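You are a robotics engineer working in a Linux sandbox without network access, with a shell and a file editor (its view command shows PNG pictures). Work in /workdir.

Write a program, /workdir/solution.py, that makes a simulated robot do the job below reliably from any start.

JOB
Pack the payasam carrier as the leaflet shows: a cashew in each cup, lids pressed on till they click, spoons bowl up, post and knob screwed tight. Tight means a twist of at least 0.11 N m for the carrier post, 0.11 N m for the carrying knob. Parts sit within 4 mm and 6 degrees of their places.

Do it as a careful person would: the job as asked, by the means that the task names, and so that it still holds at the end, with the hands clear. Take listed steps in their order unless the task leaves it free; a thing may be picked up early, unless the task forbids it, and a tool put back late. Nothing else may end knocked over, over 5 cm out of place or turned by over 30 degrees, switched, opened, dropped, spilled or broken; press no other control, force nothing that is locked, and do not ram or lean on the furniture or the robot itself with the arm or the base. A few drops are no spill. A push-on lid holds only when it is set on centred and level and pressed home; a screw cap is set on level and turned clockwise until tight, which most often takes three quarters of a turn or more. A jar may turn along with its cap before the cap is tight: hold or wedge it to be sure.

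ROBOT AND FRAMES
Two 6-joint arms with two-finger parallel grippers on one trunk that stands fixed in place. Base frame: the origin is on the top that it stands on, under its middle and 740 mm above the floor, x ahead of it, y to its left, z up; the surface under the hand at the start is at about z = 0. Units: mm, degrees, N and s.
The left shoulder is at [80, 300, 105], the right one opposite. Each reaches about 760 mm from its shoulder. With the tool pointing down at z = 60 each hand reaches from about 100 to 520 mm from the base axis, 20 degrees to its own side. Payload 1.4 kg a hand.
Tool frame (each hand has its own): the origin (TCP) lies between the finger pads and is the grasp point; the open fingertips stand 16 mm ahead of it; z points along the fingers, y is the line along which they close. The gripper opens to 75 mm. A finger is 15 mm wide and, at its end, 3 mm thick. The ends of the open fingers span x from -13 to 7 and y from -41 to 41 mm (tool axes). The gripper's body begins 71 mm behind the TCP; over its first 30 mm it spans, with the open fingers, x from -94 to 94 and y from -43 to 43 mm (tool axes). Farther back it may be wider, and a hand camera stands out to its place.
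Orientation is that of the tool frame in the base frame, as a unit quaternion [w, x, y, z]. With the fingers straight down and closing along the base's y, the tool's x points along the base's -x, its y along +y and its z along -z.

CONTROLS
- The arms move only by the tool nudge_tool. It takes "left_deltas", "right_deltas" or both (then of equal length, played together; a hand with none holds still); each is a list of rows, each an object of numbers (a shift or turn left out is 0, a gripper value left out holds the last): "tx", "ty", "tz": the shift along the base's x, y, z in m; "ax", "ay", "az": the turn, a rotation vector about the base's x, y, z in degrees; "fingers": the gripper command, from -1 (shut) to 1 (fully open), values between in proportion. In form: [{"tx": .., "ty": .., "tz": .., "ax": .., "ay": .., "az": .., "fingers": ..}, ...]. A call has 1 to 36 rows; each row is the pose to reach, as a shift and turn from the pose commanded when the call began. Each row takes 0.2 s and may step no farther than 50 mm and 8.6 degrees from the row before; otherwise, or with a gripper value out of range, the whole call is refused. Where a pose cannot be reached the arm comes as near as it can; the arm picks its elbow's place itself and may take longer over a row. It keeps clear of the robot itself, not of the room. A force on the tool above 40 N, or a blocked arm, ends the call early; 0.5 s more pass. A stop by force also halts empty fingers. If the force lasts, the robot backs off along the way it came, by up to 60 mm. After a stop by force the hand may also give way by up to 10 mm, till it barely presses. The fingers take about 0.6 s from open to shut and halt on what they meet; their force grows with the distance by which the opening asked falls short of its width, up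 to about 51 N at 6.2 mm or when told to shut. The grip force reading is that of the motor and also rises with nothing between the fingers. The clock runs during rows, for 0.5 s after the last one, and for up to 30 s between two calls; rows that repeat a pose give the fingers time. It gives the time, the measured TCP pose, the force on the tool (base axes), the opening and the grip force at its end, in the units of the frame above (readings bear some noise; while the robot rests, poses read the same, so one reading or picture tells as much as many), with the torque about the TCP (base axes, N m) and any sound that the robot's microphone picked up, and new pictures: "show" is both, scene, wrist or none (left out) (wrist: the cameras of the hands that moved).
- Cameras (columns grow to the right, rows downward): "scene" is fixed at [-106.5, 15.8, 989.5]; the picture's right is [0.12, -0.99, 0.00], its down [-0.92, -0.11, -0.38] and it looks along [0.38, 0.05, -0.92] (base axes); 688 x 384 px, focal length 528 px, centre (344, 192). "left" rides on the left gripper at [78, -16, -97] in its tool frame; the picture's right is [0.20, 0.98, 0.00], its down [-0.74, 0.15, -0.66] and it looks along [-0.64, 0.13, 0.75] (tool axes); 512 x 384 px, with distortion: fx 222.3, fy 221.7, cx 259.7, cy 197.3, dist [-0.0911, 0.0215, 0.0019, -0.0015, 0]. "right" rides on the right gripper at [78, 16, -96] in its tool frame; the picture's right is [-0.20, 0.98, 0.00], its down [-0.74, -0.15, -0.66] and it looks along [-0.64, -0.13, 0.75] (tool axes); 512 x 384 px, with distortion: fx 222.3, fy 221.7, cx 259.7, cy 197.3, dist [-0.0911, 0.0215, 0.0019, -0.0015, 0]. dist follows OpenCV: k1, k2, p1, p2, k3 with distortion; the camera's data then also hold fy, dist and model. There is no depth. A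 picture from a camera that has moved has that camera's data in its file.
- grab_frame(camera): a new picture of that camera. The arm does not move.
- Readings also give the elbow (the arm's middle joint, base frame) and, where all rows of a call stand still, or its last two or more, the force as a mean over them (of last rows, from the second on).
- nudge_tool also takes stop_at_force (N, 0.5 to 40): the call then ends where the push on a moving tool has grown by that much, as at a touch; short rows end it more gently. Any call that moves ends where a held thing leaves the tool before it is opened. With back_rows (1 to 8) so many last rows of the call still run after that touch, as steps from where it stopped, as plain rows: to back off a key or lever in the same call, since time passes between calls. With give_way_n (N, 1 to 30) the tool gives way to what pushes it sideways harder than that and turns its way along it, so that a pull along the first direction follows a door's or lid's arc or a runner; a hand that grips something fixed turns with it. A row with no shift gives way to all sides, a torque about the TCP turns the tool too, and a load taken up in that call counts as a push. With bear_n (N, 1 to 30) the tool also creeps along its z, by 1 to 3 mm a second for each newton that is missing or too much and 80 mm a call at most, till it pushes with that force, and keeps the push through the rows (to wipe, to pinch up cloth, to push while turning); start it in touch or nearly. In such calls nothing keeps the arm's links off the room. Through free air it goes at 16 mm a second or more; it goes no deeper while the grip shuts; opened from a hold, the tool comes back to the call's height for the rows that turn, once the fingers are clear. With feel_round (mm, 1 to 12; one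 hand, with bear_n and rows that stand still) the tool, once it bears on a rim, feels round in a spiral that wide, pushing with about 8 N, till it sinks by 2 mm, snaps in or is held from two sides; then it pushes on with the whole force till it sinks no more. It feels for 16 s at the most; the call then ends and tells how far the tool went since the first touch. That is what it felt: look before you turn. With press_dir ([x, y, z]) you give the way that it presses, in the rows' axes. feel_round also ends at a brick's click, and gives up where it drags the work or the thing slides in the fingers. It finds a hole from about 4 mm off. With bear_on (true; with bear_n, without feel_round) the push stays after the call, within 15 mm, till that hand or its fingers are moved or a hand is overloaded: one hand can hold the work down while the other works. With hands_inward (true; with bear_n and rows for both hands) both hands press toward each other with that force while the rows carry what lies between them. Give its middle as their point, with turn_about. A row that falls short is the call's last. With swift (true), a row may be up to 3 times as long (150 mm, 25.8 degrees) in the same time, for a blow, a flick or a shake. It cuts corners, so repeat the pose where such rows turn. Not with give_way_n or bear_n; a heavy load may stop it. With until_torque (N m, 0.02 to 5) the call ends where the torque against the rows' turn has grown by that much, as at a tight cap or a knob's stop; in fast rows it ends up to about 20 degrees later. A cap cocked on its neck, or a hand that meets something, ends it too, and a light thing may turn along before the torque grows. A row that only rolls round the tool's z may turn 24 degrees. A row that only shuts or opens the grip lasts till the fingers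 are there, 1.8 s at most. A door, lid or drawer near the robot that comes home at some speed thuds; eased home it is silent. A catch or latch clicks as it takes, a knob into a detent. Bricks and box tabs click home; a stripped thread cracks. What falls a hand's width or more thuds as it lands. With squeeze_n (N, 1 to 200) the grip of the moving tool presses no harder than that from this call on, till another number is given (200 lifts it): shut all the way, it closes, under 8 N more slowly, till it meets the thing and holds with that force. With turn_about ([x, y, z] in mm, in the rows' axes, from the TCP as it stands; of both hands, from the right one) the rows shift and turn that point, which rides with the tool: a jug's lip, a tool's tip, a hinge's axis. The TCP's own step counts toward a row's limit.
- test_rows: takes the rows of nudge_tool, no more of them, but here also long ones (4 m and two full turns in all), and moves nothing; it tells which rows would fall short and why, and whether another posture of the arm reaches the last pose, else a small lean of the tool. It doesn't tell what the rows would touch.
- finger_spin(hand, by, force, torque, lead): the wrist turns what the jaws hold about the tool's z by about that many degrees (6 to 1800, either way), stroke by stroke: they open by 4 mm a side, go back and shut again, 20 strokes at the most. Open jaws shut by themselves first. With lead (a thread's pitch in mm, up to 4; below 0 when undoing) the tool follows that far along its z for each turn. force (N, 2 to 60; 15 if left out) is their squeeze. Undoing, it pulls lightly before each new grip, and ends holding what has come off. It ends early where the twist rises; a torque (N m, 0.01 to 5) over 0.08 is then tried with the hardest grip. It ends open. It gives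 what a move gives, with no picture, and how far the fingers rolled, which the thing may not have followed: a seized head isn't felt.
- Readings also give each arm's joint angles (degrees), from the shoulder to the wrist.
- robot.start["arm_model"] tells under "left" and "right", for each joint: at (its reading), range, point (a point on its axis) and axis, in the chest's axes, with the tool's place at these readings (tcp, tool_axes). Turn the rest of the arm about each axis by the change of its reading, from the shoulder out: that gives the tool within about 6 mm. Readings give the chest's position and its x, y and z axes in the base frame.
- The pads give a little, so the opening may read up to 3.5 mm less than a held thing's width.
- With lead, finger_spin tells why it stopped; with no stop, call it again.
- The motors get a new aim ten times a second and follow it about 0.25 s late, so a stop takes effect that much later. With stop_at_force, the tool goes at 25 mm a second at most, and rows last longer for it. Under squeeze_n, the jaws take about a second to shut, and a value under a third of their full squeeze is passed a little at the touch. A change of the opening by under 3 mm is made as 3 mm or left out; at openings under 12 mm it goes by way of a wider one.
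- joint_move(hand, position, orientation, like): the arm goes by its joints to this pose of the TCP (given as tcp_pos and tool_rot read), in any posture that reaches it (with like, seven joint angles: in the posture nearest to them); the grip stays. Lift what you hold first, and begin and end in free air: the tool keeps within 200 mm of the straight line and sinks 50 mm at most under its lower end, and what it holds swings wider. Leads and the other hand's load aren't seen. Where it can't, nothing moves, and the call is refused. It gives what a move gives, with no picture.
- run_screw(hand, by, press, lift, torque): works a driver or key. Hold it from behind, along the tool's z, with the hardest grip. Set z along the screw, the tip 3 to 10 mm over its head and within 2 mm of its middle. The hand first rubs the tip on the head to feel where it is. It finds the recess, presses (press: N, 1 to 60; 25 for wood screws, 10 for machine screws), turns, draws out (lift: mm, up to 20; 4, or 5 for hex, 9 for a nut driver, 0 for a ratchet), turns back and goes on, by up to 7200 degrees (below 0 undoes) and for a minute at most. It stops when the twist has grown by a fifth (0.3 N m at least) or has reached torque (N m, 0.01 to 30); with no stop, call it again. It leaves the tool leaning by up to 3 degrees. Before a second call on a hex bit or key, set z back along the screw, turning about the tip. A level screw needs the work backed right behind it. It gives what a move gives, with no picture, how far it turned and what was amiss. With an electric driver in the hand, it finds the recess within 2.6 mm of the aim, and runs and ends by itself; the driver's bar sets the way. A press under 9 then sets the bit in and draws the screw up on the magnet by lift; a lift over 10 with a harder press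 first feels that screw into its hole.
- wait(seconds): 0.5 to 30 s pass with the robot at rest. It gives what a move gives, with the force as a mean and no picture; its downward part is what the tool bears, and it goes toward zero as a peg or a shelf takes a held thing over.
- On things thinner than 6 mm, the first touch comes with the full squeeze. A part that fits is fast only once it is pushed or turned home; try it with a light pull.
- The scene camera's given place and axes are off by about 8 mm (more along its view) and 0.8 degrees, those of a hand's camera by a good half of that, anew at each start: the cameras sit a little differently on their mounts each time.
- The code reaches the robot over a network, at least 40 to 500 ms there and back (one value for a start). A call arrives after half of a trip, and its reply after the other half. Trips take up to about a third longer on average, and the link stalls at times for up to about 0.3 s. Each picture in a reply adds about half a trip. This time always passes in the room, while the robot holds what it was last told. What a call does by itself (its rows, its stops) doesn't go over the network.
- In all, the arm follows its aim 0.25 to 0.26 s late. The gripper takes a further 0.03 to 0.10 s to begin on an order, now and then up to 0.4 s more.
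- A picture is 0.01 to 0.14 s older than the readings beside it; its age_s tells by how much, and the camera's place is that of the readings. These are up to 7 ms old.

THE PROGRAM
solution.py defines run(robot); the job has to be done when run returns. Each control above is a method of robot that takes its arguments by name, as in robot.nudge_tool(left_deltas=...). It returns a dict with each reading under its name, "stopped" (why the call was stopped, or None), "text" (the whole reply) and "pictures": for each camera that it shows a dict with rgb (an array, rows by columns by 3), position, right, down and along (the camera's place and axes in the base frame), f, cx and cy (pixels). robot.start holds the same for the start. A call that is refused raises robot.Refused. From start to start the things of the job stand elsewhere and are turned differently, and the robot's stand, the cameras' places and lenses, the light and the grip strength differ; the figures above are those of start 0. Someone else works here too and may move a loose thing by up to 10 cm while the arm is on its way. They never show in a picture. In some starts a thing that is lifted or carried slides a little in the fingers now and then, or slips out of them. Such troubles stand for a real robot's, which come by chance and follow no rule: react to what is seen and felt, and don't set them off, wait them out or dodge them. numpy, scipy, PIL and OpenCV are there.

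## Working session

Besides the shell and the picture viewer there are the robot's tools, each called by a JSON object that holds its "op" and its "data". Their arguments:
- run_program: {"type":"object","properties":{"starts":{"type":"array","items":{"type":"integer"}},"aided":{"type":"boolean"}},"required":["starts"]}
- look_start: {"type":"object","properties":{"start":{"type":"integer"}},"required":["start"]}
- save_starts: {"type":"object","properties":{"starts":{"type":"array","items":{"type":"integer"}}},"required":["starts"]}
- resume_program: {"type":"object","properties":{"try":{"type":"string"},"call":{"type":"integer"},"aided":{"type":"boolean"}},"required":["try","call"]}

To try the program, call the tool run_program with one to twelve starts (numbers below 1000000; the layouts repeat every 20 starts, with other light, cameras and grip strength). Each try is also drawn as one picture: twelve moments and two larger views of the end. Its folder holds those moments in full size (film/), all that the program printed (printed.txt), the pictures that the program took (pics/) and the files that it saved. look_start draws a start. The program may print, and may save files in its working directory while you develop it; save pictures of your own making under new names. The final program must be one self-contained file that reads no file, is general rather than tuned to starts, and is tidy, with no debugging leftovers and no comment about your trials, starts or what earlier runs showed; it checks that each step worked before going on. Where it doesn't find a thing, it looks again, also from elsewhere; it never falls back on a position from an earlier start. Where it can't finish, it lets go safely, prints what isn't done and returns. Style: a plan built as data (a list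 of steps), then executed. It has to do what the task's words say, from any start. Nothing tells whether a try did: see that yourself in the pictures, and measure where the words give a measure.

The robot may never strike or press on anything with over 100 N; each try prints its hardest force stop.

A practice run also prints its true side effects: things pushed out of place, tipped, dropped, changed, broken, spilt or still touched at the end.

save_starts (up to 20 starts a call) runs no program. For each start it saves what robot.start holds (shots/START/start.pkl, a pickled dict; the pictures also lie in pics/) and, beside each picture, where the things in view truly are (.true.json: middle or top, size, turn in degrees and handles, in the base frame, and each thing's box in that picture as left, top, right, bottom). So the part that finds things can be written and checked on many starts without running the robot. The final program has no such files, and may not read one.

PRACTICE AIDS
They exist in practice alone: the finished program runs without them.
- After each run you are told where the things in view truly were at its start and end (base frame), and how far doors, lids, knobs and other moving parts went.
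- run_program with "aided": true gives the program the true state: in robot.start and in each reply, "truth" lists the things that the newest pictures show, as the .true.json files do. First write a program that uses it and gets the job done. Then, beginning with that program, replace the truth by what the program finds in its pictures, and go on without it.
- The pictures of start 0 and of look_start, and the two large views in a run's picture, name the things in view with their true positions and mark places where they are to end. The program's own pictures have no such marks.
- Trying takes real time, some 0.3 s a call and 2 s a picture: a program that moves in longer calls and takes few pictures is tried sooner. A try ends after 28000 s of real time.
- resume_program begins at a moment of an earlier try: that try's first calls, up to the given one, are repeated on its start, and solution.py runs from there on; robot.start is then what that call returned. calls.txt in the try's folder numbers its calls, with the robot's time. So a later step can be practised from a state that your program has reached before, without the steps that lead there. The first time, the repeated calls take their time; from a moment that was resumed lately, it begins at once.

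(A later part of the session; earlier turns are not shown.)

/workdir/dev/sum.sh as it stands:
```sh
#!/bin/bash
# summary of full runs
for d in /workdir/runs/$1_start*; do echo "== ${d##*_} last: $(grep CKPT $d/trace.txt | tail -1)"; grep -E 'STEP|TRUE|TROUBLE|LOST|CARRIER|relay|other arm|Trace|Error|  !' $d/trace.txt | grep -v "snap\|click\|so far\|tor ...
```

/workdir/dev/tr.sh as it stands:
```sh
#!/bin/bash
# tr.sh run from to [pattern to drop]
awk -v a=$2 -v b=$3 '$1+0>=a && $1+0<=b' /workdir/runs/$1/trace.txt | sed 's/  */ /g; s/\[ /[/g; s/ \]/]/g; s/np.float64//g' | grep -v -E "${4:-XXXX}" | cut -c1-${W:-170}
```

{"op": "run_program", "data": {"starts": [42,46,47,48,50,51], "aided": true}}

```text
start 42: the program ran to its end; ended at 1822 s after 1188 calls; force stops 0; side effects: none; picture: runs/039_start42/film.png
truly, at the start (base frame, mm): carrier base middle [334.0, 74.0, 22.0], turned -175.0 degrees; payasam cup middle [233.0, 242.0, 32.0], turned 11.0 degrees; fried cashew middle [247.0, 425.0, 9.0], turned 90.0 degrees; payasam spoon middle [408.0, -93.0, 56.0], turned -90.0 degrees; payasam cup middle [269.0, 353.0, 32.0], turned -98.0 degrees; fried cashew middle [350.0, 425.0, 9.0], turned 102.0 degrees; payasam spoon middle [408.0, -143.0, 56.0], turned -90.0 degrees; payasam cup middle [392.0, 252.0, 32.0], turned 66.0 degrees; fried cashew middle [316.0, 292.0, 9.0], turned -118.0 degrees; payasam spoon middle [409.0, -193.0, 56.0], turned -90.0 degrees; payasam cup middle [375.0, 330.0, 32.0], turned 90.0 degrees; fried cashew middle [424.0, 392.0, 9.0], turned -53.0 degrees; payasam spoon middle [409.0, -243.0, 56.0], turned -90.0 degrees; keeper plate middle [260.0, -287.0, 10.0], turned 90.0 degrees; thick washer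 middle [368.0, -256.0, 8.0], turned 154.0 degrees; cup lid middle [247.0, -99.0, 10.0], turned 90.0 degrees
truly, at the end (base frame, mm): carrier base middle [334.0, 74.0, 22.0], turned -175.0 degrees; payasam cup middle [298.0, 30.0, 35.0], turned -67.0 degrees; payasam cup middle [371.0, 118.0, 35.0], turned -113.0 degrees; payasam spoon middle [260.0, 68.0, 59.0], turned -88.0 degrees; payasam cup middle [291.0, 111.0, 35.0], turned 31.0 degrees; payasam spoon middle [331.0, 152.0, 59.0], turned -86.0 degrees; payasam spoon middle [414.0, 80.0, 59.0], turned -86.0 degrees; keeper plate middle [334.0, 74.0, 74.0], turned 146.0 degrees; thick washer middle [334.0, 74.0, 84.0], turned -148.0 degrees; cup lid middle [371.0, 118.0, 60.0], turned 94.0 degrees; cup lid middle [378.0, 37.0, 60.0], turned 114.0 degrees; cup lid middle [298.0, 30.0, 60.0], turned 108.0 degrees; cup lid middle [291.0, 111.0, 60.0], turned 114.0 degrees; carrier post middle [334.0, 74.0, 53.0], turned 148.0 degrees; carrying knob middle [334.0, 74.0, 108.0], turned 132.0 degrees; teal tray middle [325.0, 335.0, 6.0], turned -90.0 degrees
spoon in tube 1: the spoon does not sit right
spoon in tube 4: the spoon is not where it was
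The carrier is packed.
real 2126 cpu 168

start 46: the program ran to its end; ended at 1778 s after 1161 calls; force stops 0; side effects: none; picture: runs/039_start46/film.png
truly, at the start (base frame, mm): carrier base middle [328.0, 24.0, 22.0], turned -92.0 degrees; payasam cup middle [265.0, 190.0, 32.0], turned 90.0 degrees; payasam spoon middle [414.0, -140.0, 56.0], turned -90.0 degrees; payasam cup middle [299.0, 264.0, 32.0], turned -161.0 degrees; fried cashew middle [326.0, 340.0, 9.0], turned 7.0 degrees; payasam spoon middle [414.0, -190.0, 56.0], turned -90.0 degrees; payasam cup middle [401.0, 183.0, 32.0], turned 158.0 degrees; payasam spoon middle [414.0, -240.0, 56.0], turned -90.0 degrees; payasam cup middle [412.0, 267.0, 32.0], turned 9.0 degrees; fried cashew middle [287.0, 402.0, 9.0], turned -98.0 degrees; payasam spoon middle [414.0, -290.0, 56.0], turned -90.0 degrees; keeper plate middle [265.0, -333.0, 10.0], turned 90.0 degrees; thick washer middle [350.0, -298.0, 8.0], turned 90.0 degrees; cup lid middle [253.0, -145.0, 10.0], turned 90.0 degrees; cup lid middle [253.0, -230.0, 10.0], turned 90.0 degrees; cup lid middle [337.0, -145.0, 10.0], turned 90.0 degrees
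truly, at the end (base frame, mm): carrier base middle [328.0, 23.0, 22.0], turned -92.0 degrees; payasam cup middle [366.0, -18.0, 35.0], turned 78.0 degrees; payasam spoon middle [328.0, -54.0, 59.0], turned -92.0 degrees; payasam cup middle [371.0, 63.0, 35.0], turned -162.0 degrees; payasam spoon middle [252.0, 26.0, 59.0], turned -92.0 degrees; payasam cup middle [291.0, 65.0, 35.0], turned 121.0 degrees; payasam spoon middle [334.0, 101.0, 59.0], turned -92.0 degrees; payasam cup middle [285.0, -15.0, 35.0], turned -74.0 degrees; payasam spoon middle [409.0, 20.0, 59.0], turned -92.0 degrees; keeper plate middle [328.0, 24.0, 74.0], turned 151.0 degrees; thick washer middle [328.0, 24.0, 84.0], turned 163.0 degrees; cup lid middle [366.0, -18.0, 60.0], turned 99.0 degrees; cup lid middle [371.0, 63.0, 60.0], turned 119.0 degrees; cup lid middle [285.0, -15.0, 60.0], turned 46.0 degrees; cup lid middle [291.0, 65.0, 60.0], turned 126.0 degrees; carrying knob middle [328.0, 23.0, 108.0], turned 132.0 degrees
The carrier is packed.
real 2006 cpu 160

start 47: the program ran to its end; ended at 1706 s after 1207 calls; force stops 0; side effects: none; picture: runs/039_start47/film.png
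truly, at the start (base frame, mm): carrier base middle [325.0, 18.0, 22.0], turned -92.0 degrees; payasam cup middle [242.0, 172.0, 32.0], turned -24.0 degrees; payasam spoon middle [414.0, -140.0, 56.0], turned -90.0 degrees; payasam cup middle [298.0, 287.0, 32.0], turned 69.0 degrees; fried cashew middle [312.0, 377.0, 9.0], turned -72.0 degrees; payasam spoon middle [414.0, -190.0, 56.0], turned -90.0 degrees; payasam cup middle [349.0, 173.0, 32.0], turned 116.0 degrees; fried cashew middle [349.0, 348.0, 9.0], turned 114.0 degrees; payasam spoon middle [414.0, -240.0, 56.0], turned -90.0 degrees; payasam cup middle [375.0, 280.0, 32.0], turned 90.0 degrees; fried cashew middle [395.0, 340.0, 9.0], turned 158.0 degrees; payasam spoon middle [414.0, -290.0, 56.0], turned -90.0 degrees; keeper plate middle [265.0, -333.0, 10.0], turned 90.0 degrees; thick washer middle [350.0, -298.0, 8.0], turned 90.0 degrees; cup lid middle [253.0, -145.0, 10.0], turned 90.0 degrees; cup lid middle [253.0, -230.0, 10.0], turned 90.0 degrees
truly, at the end (base frame, mm): carrier base middle [325.0, 18.0, 22.0], turned -92.0 degrees; payasam cup middle [367.0, 56.0, 35.0], turned -46.0 degrees; payasam spoon middle [326.0, -60.0, 59.0], turned -92.0 degrees; payasam cup middle [365.0, -24.0, 35.0], turned 15.0 degrees; payasam spoon middle [330.0, 96.0, 59.0], turned -93.0 degrees; payasam cup middle [283.0, -21.0, 35.0], turned 54.0 degrees; payasam spoon middle [251.0, 21.0, 59.0], turned -94.0 degrees; payasam cup middle [287.0, 59.0, 35.0], turned 38.0 degrees; payasam spoon middle [407.0, 16.0, 59.0], turned -93.0 degrees; keeper plate middle [325.0, 18.0, 74.0], turned 148.0 degrees; thick washer middle [325.0, 18.0, 84.0], turned 136.0 degrees; cup lid middle [365.0, -24.0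, 60.0], turned 87.0 degrees; cup lid middle [367.0, 56.0, 60.0], turned 118.0 degrees; cup lid middle [283.0, -21.0, 60.0], turned 98.0 degrees; cup lid middle [287.0, 59.0, 60.0], turned 158.0 degrees; carrying knob middle [325.0, 18.0, 108.0], turned 131.0 degrees
spoon in tube 2: the spoon is not where it was
spoon in tube 2: the spoon does not sit right
The carrier is packed.
real 2011 cpu 161

start 48: the program ran to its end; ended at 3557 s after 2602 calls; force stops 0; side effects: none; picture: runs/039_start48/film.png
truly, at the start (base frame, mm): carrier base middle [315.0, 120.0, 22.0], turned -90.0 degrees; payasam cup middle [277.0, 320.0, 32.0], turned -74.0 degrees; fried cashew middle [247.0, 475.0, 9.0], turned 90.0 degrees; payasam spoon middle [414.0, -40.0, 56.0], turned -90.0 degrees; payasam cup middle [276.0, 403.0, 32.0], turned -81.0 degrees; fried cashew middle [288.0, 460.0, 9.0], turned 96.0 degrees; payasam spoon middle [414.0, -90.0, 56.0], turned -90.0 degrees; payasam cup middle [392.0, 288.0, 32.0], turned 180.0 degrees; fried cashew middle [190.0, 466.0, 5.0], turned -87.0 degrees; payasam spoon middle [414.0, -140.0, 56.0], turned -90.0 degrees; payasam cup middle [375.0, 380.0, 32.0], turned 90.0 degrees; fried cashew middle [338.0, 257.0, 9.0], turned 32.0 degrees; payasam spoon middle [414.0, -190.0, 56.0], turned -90.0 degrees; keeper plate middle [265.0, -233.0, 10.0], turned 90.0 degrees; thick washer middle [191.0, -58.0, 4.0], turned -127.0 degrees; cup lid middle [253.0, -45.0, 10.0], turned 90.0 degrees
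truly, at the end (base frame, mm): carrier base middle [315.0, 120.0, 22.0], turned -90.0 degrees; payasam cup middle [275.0, 81.0, 35.0], turned -163.0 degrees; payasam spoon middle [395.0, 120.0, 59.0], turned -90.0 degrees; payasam cup middle [276.0, 160.0, 35.0], turned -143.0 degrees; payasam spoon middle [318.0, 198.0, 59.0], turned -90.0 degrees; payasam cup middle [355.0, 160.0, 35.0], turned 168.0 degrees; payasam spoon middle [239.0, 120.0, 59.0], turned -90.0 degrees; payasam spoon middle [233.0, 120.0, 59.0], turned -90.0 degrees; keeper plate middle [315.0, 120.0, 74.0], turned 133.0 degrees; thick washer middle [315.0, 120.0, 84.0], turned 45.0 degrees; cup lid middle [355.0, 160.0, 60.0], turned 108.0 degrees; cup lid middle [355.0, 79.0, 60.0], turned 100.0 degrees; cup lid middle [275.0, 81.0, 60.0], turned 111.0 degrees; cup lid middle [276.0, 160.0, 60.0], turned -26.0 degrees; carrying knob middle [315.0, 120.0, 108.0], turned 126.0 degrees; teal tray middle [325.0, 385.0, 6.0], turned -90.0 degrees
spoon in tube 3: the spoon does not sit right
spoon in tube 3: the spoon is not where it was
spoon in tube 3: something is in the right hand's way
spoon in tube 4: no spoon was found
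spoon in tube 4: no spoon was found
spoon in tube 4: no spoon was found
spoon in tube 4: no spoon was found
spoon in tube 4: no spoon was found
spoon in tube 4: no spoon was found
spoon in tube 4: no spoon was found
spoon in tube 4: no spoon was found
spoon in tube 4: no spoon was found
spoon in tube 4: no spoon was found
Not done: spoon in tube 4
real 3509 cpu 328

start 50: the program ran to its end; ended at 1743 s after 1110 calls; force stops 0; side effects: none; picture: runs/039_start50/film.png
truly, at the start (base frame, mm): carrier base middle [325.0, 14.0, 22.0], turned -90.0 degrees; payasam cup middle [265.0, 190.0, 32.0], turned 90.0 degrees; payasam spoon middle [414.0, -140.0, 56.0], turned -90.0 degrees; payasam cup middle [303.0, 295.0, 32.0], turned 21.0 degrees; fried cashew middle [223.0, 312.0, 9.0], turned 140.0 degrees; payasam spoon middle [414.0, -190.0, 56.0], turned -90.0 degrees; payasam cup middle [410.0, 189.0, 32.0], turned -86.0 degrees; fried cashew middle [355.0, 360.0, 9.0], turned 133.0 degrees; payasam spoon middle [414.0, -240.0, 56.0], turned -90.0 degrees; payasam cup middle [375.0, 280.0, 32.0], turned 90.0 degrees; fried cashew middle [231.0, 260.0, 9.0], turned 102.0 degrees; payasam spoon middle [414.0, -290.0, 56.0], turned -90.0 degrees; keeper plate middle [265.0, -333.0, 10.0], turned 90.0 degrees; thick washer middle [350.0, -298.0, 8.0], turned 90.0 degrees; cup lid middle [253.0, -145.0, 10.0], turned 90.0 degrees; cup lid middle [253.0, -230.0, 10.0], turned 90.0 degrees
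truly, at the end (base frame, mm): carrier base middle [325.0, 14.0, 22.0], turned -90.0 degrees; payasam cup middle [364.0, 55.0, 35.0], turned 111.0 degrees; payasam spoon middle [329.0, -64.0, 59.0], turned -90.0 degrees; payasam spoon middle [248.0, 13.0, 59.0], turned -87.0 degrees; payasam cup middle [284.0, -26.0, 35.0], turned -166.0 degrees; payasam spoon middle [328.0, 91.0, 59.0], turned -90.0 degrees; payasam cup middle [284.0, 55.0, 35.0], turned 41.0 degrees; payasam spoon middle [406.0, 14.0, 59.0], turned -90.0 degrees; keeper plate middle [324.0, 14.0, 74.0], turned 150.0 degrees; thick washer middle [324.0, 14.0, 84.0], turned 140.0 degrees; cup lid middle [284.0, 55.0, 60.0], turned 80.0 degrees; cup lid middle [364.0, 55.0, 60.0], turned 121.0 degrees; cup lid middle [284.0, -26.0, 60.0], turned 51.0 degrees; cup lid middle [366.0, -25.0, 60.0], turned 40.0 degrees; carrying knob middle [325.0, 14.0, 108.0], turned 129.0 degrees; teal tray middle [325.0, 285.0, 6.0], turned -90.0 degrees
The carrier is packed.
real 1999 cpu 164

start 51: the program ran to its end; ended at 1961 s after 1290 calls; force stops 0; side effects: none; picture: runs/039_start51/film.png
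truly, at the start (base frame, mm): carrier base middle [315.0, 70.0, 22.0], turned -90.0 degrees; payasam cup middle [230.0, 226.0, 32.0], turned 173.0 degrees; payasam spoon middle [414.0, -90.0, 56.0], turned -90.0 degrees; payasam cup middle [335.0, 454.0, 32.0], turned -41.0 degrees; fried cashew middle [321.0, 338.0, 9.0], turned 43.0 degrees; payasam spoon middle [414.0, -140.0, 56.0], turned -90.0 degrees; payasam cup middle [375.0, 240.0, 32.0], turned 90.0 degrees; payasam spoon middle [414.0, -190.0, 56.0], turned -90.0 degrees; payasam cup middle [382.0, 353.0, 32.0], turned 170.0 degrees; fried cashew middle [437.0, 170.0, 5.0], turned 88.0 degrees; payasam spoon middle [414.0, -240.0, 56.0], turned -90.0 degrees; keeper plate middle [265.0, -283.0, 10.0], turned 90.0 degrees; thick washer middle [350.0, -248.0, 8.0], turned 90.0 degrees; cup lid middle [253.0, -95.0, 10.0], turned 90.0 degrees; cup lid middle [253.0, -180.0, 10.0], turned 90.0 degrees; cup lid middle [337.0, -95.0, 10.0], turned 90.0 degrees
truly, at the end (base frame, mm): carrier base middle [315.0, 70.0, 22.0], turned -90.0 degrees; payasam spoon middle [317.0, 148.0, 59.0], turned -90.0 degrees; payasam cup middle [274.0, 111.0, 35.0], turned 61.0 degrees; payasam spoon middle [239.0, 70.0, 59.0], turned -90.0 degrees; payasam cup middle [354.0, 111.0, 35.0], turned 150.0 degrees; payasam spoon middle [396.0, 70.0, 59.0], turned -92.0 degrees; keeper plate middle [314.0, 70.0, 74.0], turned 140.0 degrees; thick washer middle [315.0, 70.0, 84.0], turned 123.0 degrees; cup lid middle [354.0, 111.0, 60.0], turned 89.0 degrees; cup lid middle [354.0, 31.0, 60.0], turned 112.0 degrees; cup lid middle [274.0, 111.0, 60.0], turned 142.0 degrees; cup lid middle [276.0, 30.0, 60.0], turned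 -27.0 degrees; carrier post middle [315.0, 70.0, 53.0], turned 141.0 degrees; carrying knob middle [315.0, 70.0, 108.0], turned 137.0 degrees; teal tray middle [325.0, 335.0, 6.0], turned -90.0 degrees; teal tray middle [326.0, -196.0, 20.0], turned -90.0 degrees
spoon in tube 1: the spoon is not where it was
spoon in tube 2: the spoon does not sit right
The carrier is packed.
real 2343 cpu 176
```

```bash
cd /workdir && dev/sum.sh 039 | cut -c1-900; grep -n "CKPT" runs/039_start48/trace.txt | tail -6
```

```text
== start42 last: 1180 CKPT after 19 True
 |0 {88 left hand out of reach, approached as far as the} |1 |2 |3 |4 |5 |6 |7 |8 |9 |10 T80.8/t0/y-1 |11 {583 left hand out of reach, approached as far as the} T80.8/t0/y-1 |12 |13 {689 left hand out of reach, approached as far as the} |14 |15 |16 <988 TROUBLE the spoon does not sit right> |17 T3.8/t2/y-1 |18 T3.8/t4/y-4 |19 <1110 TROUBLE the spoon is not where it was> <1112 LOST spoon [407. -91.
 4.]>
== start46 last: 1153 CKPT after 19 True
 |0 |1 |2 |3 |4 |5 |6 |7 |8 |9 |10 |11 {599 left hand out of reach, approached as far as the} |12 |13 |14 |15 |16 T3.0/t1/y0 |17 T3.3/t2/y0 |18 {1075 left hand out of reach, approached as far as the} |19
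== start47 last: 1198 CKPT after 19 True
 |0 |1 |2 |3 |4 |5 |6 |7 |8 |9 T231.4/t0/y2 |10 |11 T80.8/t0/y30 |12 T81.6/t0/y0 |13 |14 |15 |16 T4.1/t3/y-1 |17 <999 TROUBLE the spoon is not where it was> <1002 LOST spoon [410. -236. 4.]> <1058 TROUBLE the spoon does not sit right> |18 {1118 left hand out of reach, approached as far as the} T4.0/t4/y-2 |19 T3.7/t2/y0
== start48 last: 2597 CKPT after 19 False
 |0 {84 left hand out of reach, approached as far as the} |1 |2 |3 |4 |5 |6 |7 |8 |9 |10 {515 left hand out of reach, approached as far as the} T80.2/t0/y18 |11 T81.1/t0/y18 |12 T114.1/t0/y18 |13 |14 |15 |16 T3.0/t1/y0 |17 <985 LOST spoon [411. -136. 4.]> T3.0/t2/y0 |18 <1087 TROUBLE the spoon does not sit right> <1092 TROUBLE the spoon is not where it was> <1094 LOST spoon [234. 121. 7.]> <1135 T
ROUBLE something is in the right hand's way> T4.0/t3/y0 |19 <1355 TROUBLE no spoon was found> <1493 TROUBLE no spoon was found> <1631 TROUBLE no spoon was found> <1769 TROUBLE no spoon was found> <1907 TROUBLE no spoon was found> <2045 TROUBLE no spoon was found> <2183 TROUBLE no spoon was found> <2321 TROUBLE no spoon was found> <2459 TROUBLE no spoon was found> <2597 TROUBLE no spoon was found>
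== start50 last: 1105 CKPT after 19 True
 |0 |1 |2 |3 |4 |5 |6 |7 |8 |9 |10 T81.2/t0/y31 |11 |12 |13 |14 |15 |16 T3.0/t2/y0 |17 T2.2/t3/y0 |18 {1031 left hand out of reach, approached as far as the} |19 T4.0/t5/y0
== start51 last: 1285 CKPT after 19 True
 |0 |1 |2 |3 |4 |5 |6 |7 |8 |9 |10 |11 |12 |13 {738 left hand out of reach, approached as far as the} |14 |15 |16 <1042 TROUBLE the spoon is not where it was> <1046 LOST spoon [413. -93. 6.]> T3.0/t3/y-2 |17 <1158 TROUBLE the spoon does not sit right> |18 {1213 left hand out of reach, approached as far as the} |19 T4.0/t5/y3
531:768 CKPT after 14 True
624:941 CKPT after 15 True
656:985 CKPT after 16 True
693:1031 CKPT after 17 True
800:1219 CKPT after 18 True
1452:2597 CKPT after 19 False
```

```bash
cd /workdir && W=200 dev/tr.sh 039_start48 1031 1219 | sed 's/carrier:[0-9./]* //' | grep -v "settle [0-3] " | cut -c1-190
```

```text
1031 look r [-0.3 -0. 0.] spoon:0.29/0.4
1031 placed [2.7 -0.2 0.] [4.5 0.1] 1.3 0.37
1031 TRUE spoon [3. 0.] 59.0 tilt 2 yaw 0
1031 CKPT after 17 True
1031 STEP 18 spoon in tube 3
1031 ROUTE spoon [412. -187. 4.] [235. 120. 7.] 4.5 right 35.0 1 0.0 [-0. 0. 0.] direct
1034 look r [1.4 1.3 0.3] spoon:0.29/0.7
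1037 look r [1. 0.2 0.8] spoon:0.29/0.7
1042 look r [1.2 0.1 1.1] stand:0.16/0.5
1047 settle 5 [1.2 -0.3 0.1] -> [0.3 -0. -0.5] [-0.2 0.1 -0.]
1051 look r [0.9 -0.1 0.7] spoon:0.57/0.8>[4.5 -2.8 -3.1 1. 3.7 -1.9] ERR[0. 1. -2.] 7/6
1051 width 20.0
1053 look r [-0.3 -0.6 -1.7] spoon:0.42/0.8 knob:0.13/0.6 ERR[-2. -0. -1.] 3/3
1054 look r [-0.1 0.1 0.1] spoon:0.43/0.8 knob:0.11/0.6 ERR[-2. -0. -2.] 2/3
1059 settle 4 [1.8 1.1 7.6] -> [0.3 0.6 -0.7] [-0.1 -0.1 0.1]
1060 look r [-0.4 -0.6 -1.4] spoon:0.53/0.8 knob:0.13/0.6 ERR[-2. 0. -0.] 1/1
1061 first [1.5 0.7 29.5] 0.4 [-0.6 7. 3.3]
1062 look r [0.3 -0.5 -0.3] spoon:0.43/0.8 knob:0.09/0.6 ERR[-1. -0. -0.] 1/1
1062 seen [2.5 -0.1 29.2] 0.7
1071 settle 7 [-1.1 1.2 1.3] -> [-0.3 0.6 0.8] [0.2 -0.1 0.2]
1071 slid [4.8 0.9 4.8] 1.8 [-0.3 2. 1.1]
1073 down [4.6 1. 1.] [1.8 0.4 88.6] [-0.9 5.3 3.5]
1077 settle 4 [-3. 0.6 0.] -> [0.2 -0.2 0.3] [0.4 0.8 -0.1]
1077 canted [6.6 0.7 1.3] [4.9 -0.5 88.9] [-1.9 -2.6 -1.8]
1081 look r [0.2 -0.6 -0.9] spoon:0.43/0.7>[0.9 -0.2 0. 0.4 2.5 -0.2]
1081 placed [3.4 -0.2 0.] [6.9 -1.] 2.5 0.43
1083 look r [-0.4 -0.6 0.1] spoon:0.31/0.7>[-3.4 0. 0. 1.1 3.4 2.4]
1083 placed [0. -0.1 0.] [8.7 -2.3] 6.0 0.31
1085 look r [0.1 -0.8 -1.3] spoon:0.38/0.7>[-0.3 1.1 -0. -0.9 0.5 -3.1]
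1085 placed [-0.3 1. -0.] [9.1 -0.3] 6.4 0.38
1087 look r [-0.2 -0.7 0.5] spoon:0.53/0.7
1087 placed [-0.8 0.9 0.] [8.8 -0.5] 6.6 0.53
1087 TROUBLE the spoon does not sit right
1089 ROUTE spoon [234. 121. 7.] [235. 120. 7.] 1.2 left 10.0 0 0.0 [-0. 0. 0.] direct
1092 look l [-0.2 0. 0.1] spoon:0.20/0.8
1092 TROUBLE the spoon is not where it was
1094 LOST spoon [234. 121. 7.]
1096 look l [-0.5 -0.6 -0.3] spoon:0.15/0.7
1098 look l [0.2 -0.1 -0.3] carrier:0.39/0.5
1100 look l [0.1 0.1 -0.] carrier:0.47/0.4
1100 ROUTE spoon [409. -140. 4.] [235. 120. 7.] 4.6 right 35.0 1 0.0 [-0. -0. 0.] direct
1103 look r [0.9 0.4 0.4] spoon:0.57/0.7
1106 look r [0.5 -0.1 0.3] spoon:0.59/0.7
1111 look r [0.6 0.5 1.]
1116 look r [0.6 0.1 1.2] spoon:0.61/0.8>[1. 2. -0.6 -0.6 0.7 1.6] ERR[1. 1. -2.] 5/5
1116 width 20.0
1118 look r [-1.5 0.2 -0.9] spoon:0.33/0.8 knob:0.12/0.7 ERR[1. -0. -0.] 1/2
1119 look r [-0.1 0.1 -0.2] spoon:0.34/0.8 knob:0.13/0.7 ERR[1. -0. -0.] 1/2
1123 look r [0.8 -0.9 -0.6] spoon:0.31/0.8 knob:0.09/0.6 ERR[-0. -0. -1.] 1/1
1129 settle 6 [0.2 -2.6 0.2] -> [-0.9 -0.3 -0.7] [-0.1 0.2 -0.]
1130 first [-0.5 -0.6 27.4] 0.2 [-0.5 -3. -2.9]
1131 look r [-0.2 -0.4 -0.7] spoon:0.20/0.7 knob:0.09/0.5 ERR[-1. 0. -1.] 1/0
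1131 seen [-0.8 -1.2 26.6] 0.3
1135 TROUBLE something is in the right hand's way
1142 look r [0.3 -0.6 -0.3] spoon:0.59/0.8>[-1.6 0.7 1.4 -0.1 -1.5 0.6] ERR[3. -1. -2.] 2/1
1143 helper [179] 118
1144 look r [-0. 0. -0.2] spoon:0.62/0.8>[4.4 1.2 -3.1 -0.1 3.6 1.1] ERR[2. -1. -2.] 2/3
1145 look l [-0.2 0. -0.6] spoon:0.37/0.4 ERR[1. -1. -2.] 2/2
1150 look r [0.1 -0.3 0.7] spoon:0.56/0.8>[0.7 0.2 -0.7 0.1 0.8 0.3] ERR[1. -1. -1.] 0/1
1151 look l [0. 0. -0.] spoon:0.39/0.2 ERR[1. -1. -1.] 0/1
1159 settle 8 [-0.2 0.5 1.3] -> [0.5 -1.5 -1.3] [-0.3 0.1 0.1]
1160 first [0.3 -0.2 26.7] 0.1 [0.9 -1.9 -1.9]
1161 look r [0.4 -0.7 -0.8] spoon:0.55/0.8 ERR[1. -1. -2.] 0/0
1162 look l [0. -0.1 0.1] ERR[1. -1. -2.] 0/0
1162 seen [0.7 -1. 26.1] 0.2
1167 slid [4.8 0. 3.3] 1.7 [-1.1 -4.5 -3.9]
1169 down [5.3 0.2 0.4] [1.9 -0.2 87.9] [1.4 5.5 5.2]
1174 settle 5 [-2.8 -0.1 0.] -> [-0.6 -0.5 -0.5] [0.3 -0.1 -0.3]
1174 canted [7.6 0.1 -0.1] [4.1 -0.7 87.4] [-3.3 2.2 3.5]
1178 look r [0.4 -0.3 0.4] spoon:0.47/0.7>[0.1 -0.4 -0. 0. 1.8 -0.1]
1179 look l [-0.1 -0.1 0.1] carrier:0.39/0.3
1179 ROUTE spoon [315. 42. 7.] [235. 120. 7.] 1.1 left 10.0 -3 0.0 [-0. 0. 0.] direct
1182 look l [-0.3 0. 0.5] spoon:0.27/0.8
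1184 look l [-0.3 0.1 -0.2] spoon:0.30/0.8 lid:0.30/0.5
1187 look l [-0.3 0. -0.] carrier:0.36/0.4
1191 look l [-0. 0.3 0.2] spoon:0.62/0.8>[-0.2 -1.1 1.3 0.6 -1.3 -0.7] lid:0.26/0.6 ERR[2. 0. -2.] 1/1
1191 width 20.0
1193 look l [-0.2 0. -0.1] spoon:0.23/0.8 ERR[2. 1. -3.] 0/0
1194 helper [150] 136
1195 look l [0.1 0.1 0.] spoon:0.21/0.8 ERR[1. 0. -3.] 0/0
1196 look r [-0.8 -0.4 -1.1] spoon:0.42/0.8>[-0.6 -0. -1. -0. -0.2 -0.3] ERR[2. -0. -2.] 0/1
1200 look l [0.2 0.3 -0.1] spoon:0.28/0.8>[-1.9 0.1 0.2 -0.1 -1.4 0.2] ERR[2. 0. -1.] 0/2
1201 look r [-0.1 -0. -0.1] spoon:0.50/0.8>[3.4 -0.7 -1.8 0.1 2.7 -2.4] lid:0.28/0.6 ERR[1. -0. -0.] 0/1
1203 first [0.7 -1.2 31.] 0.3 [2. -2.3 3.9]
1204 look l [-0.2 0.1 -0.2] spoon:0.20/0.8 ERR[0. 0. 0.] 2/0
1205 look r [-0. 0. -0.] spoon:0.50/0.7>[0.2 -0. 0.8 -0.2 0.2 -1.5] ERR[0. 0. 0.] 2/0
1205 seen [0.5 -1. 30.] 0.2
1208 slid [4. 0.2 4.2] 1.6 [-2.2 2.7 -0.6]
1210 down [4. -0.3 3.1] [1. -0.4 90.6] [1.8 -2.3 7.8]
1214 settle 4 [-3.6 -0.2 0.] -> [-0.5 0.6 0.7] [-0.2 0.2 0.3]
1214 canted [6.8 0.2 3.8] [4. 0.4 91.3] [-1.2 0.1 -1.2]
1218 look l [-0.2 0. 0.3] spoon:0.32/0.8>[-0.4 -0. -0. 0. -4.1 -1.1]
1219 look r [-0.1 -0.1 -0.2] spoon:0.38/0.6>[-2.1 0.1 -0. 0.6 5.3 -1.] plate:0.30/0.7 lid:0.30/0.6
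1219 placed [-0. 0.1 -0.] [1.5 -0.9] 1.3 0.32
1219 TRUE spoon [-4. 0.] 59.0 tilt 3 yaw 0
1219 CKPT after 18 True
1219 STEP 19 spoon in tube 4
```

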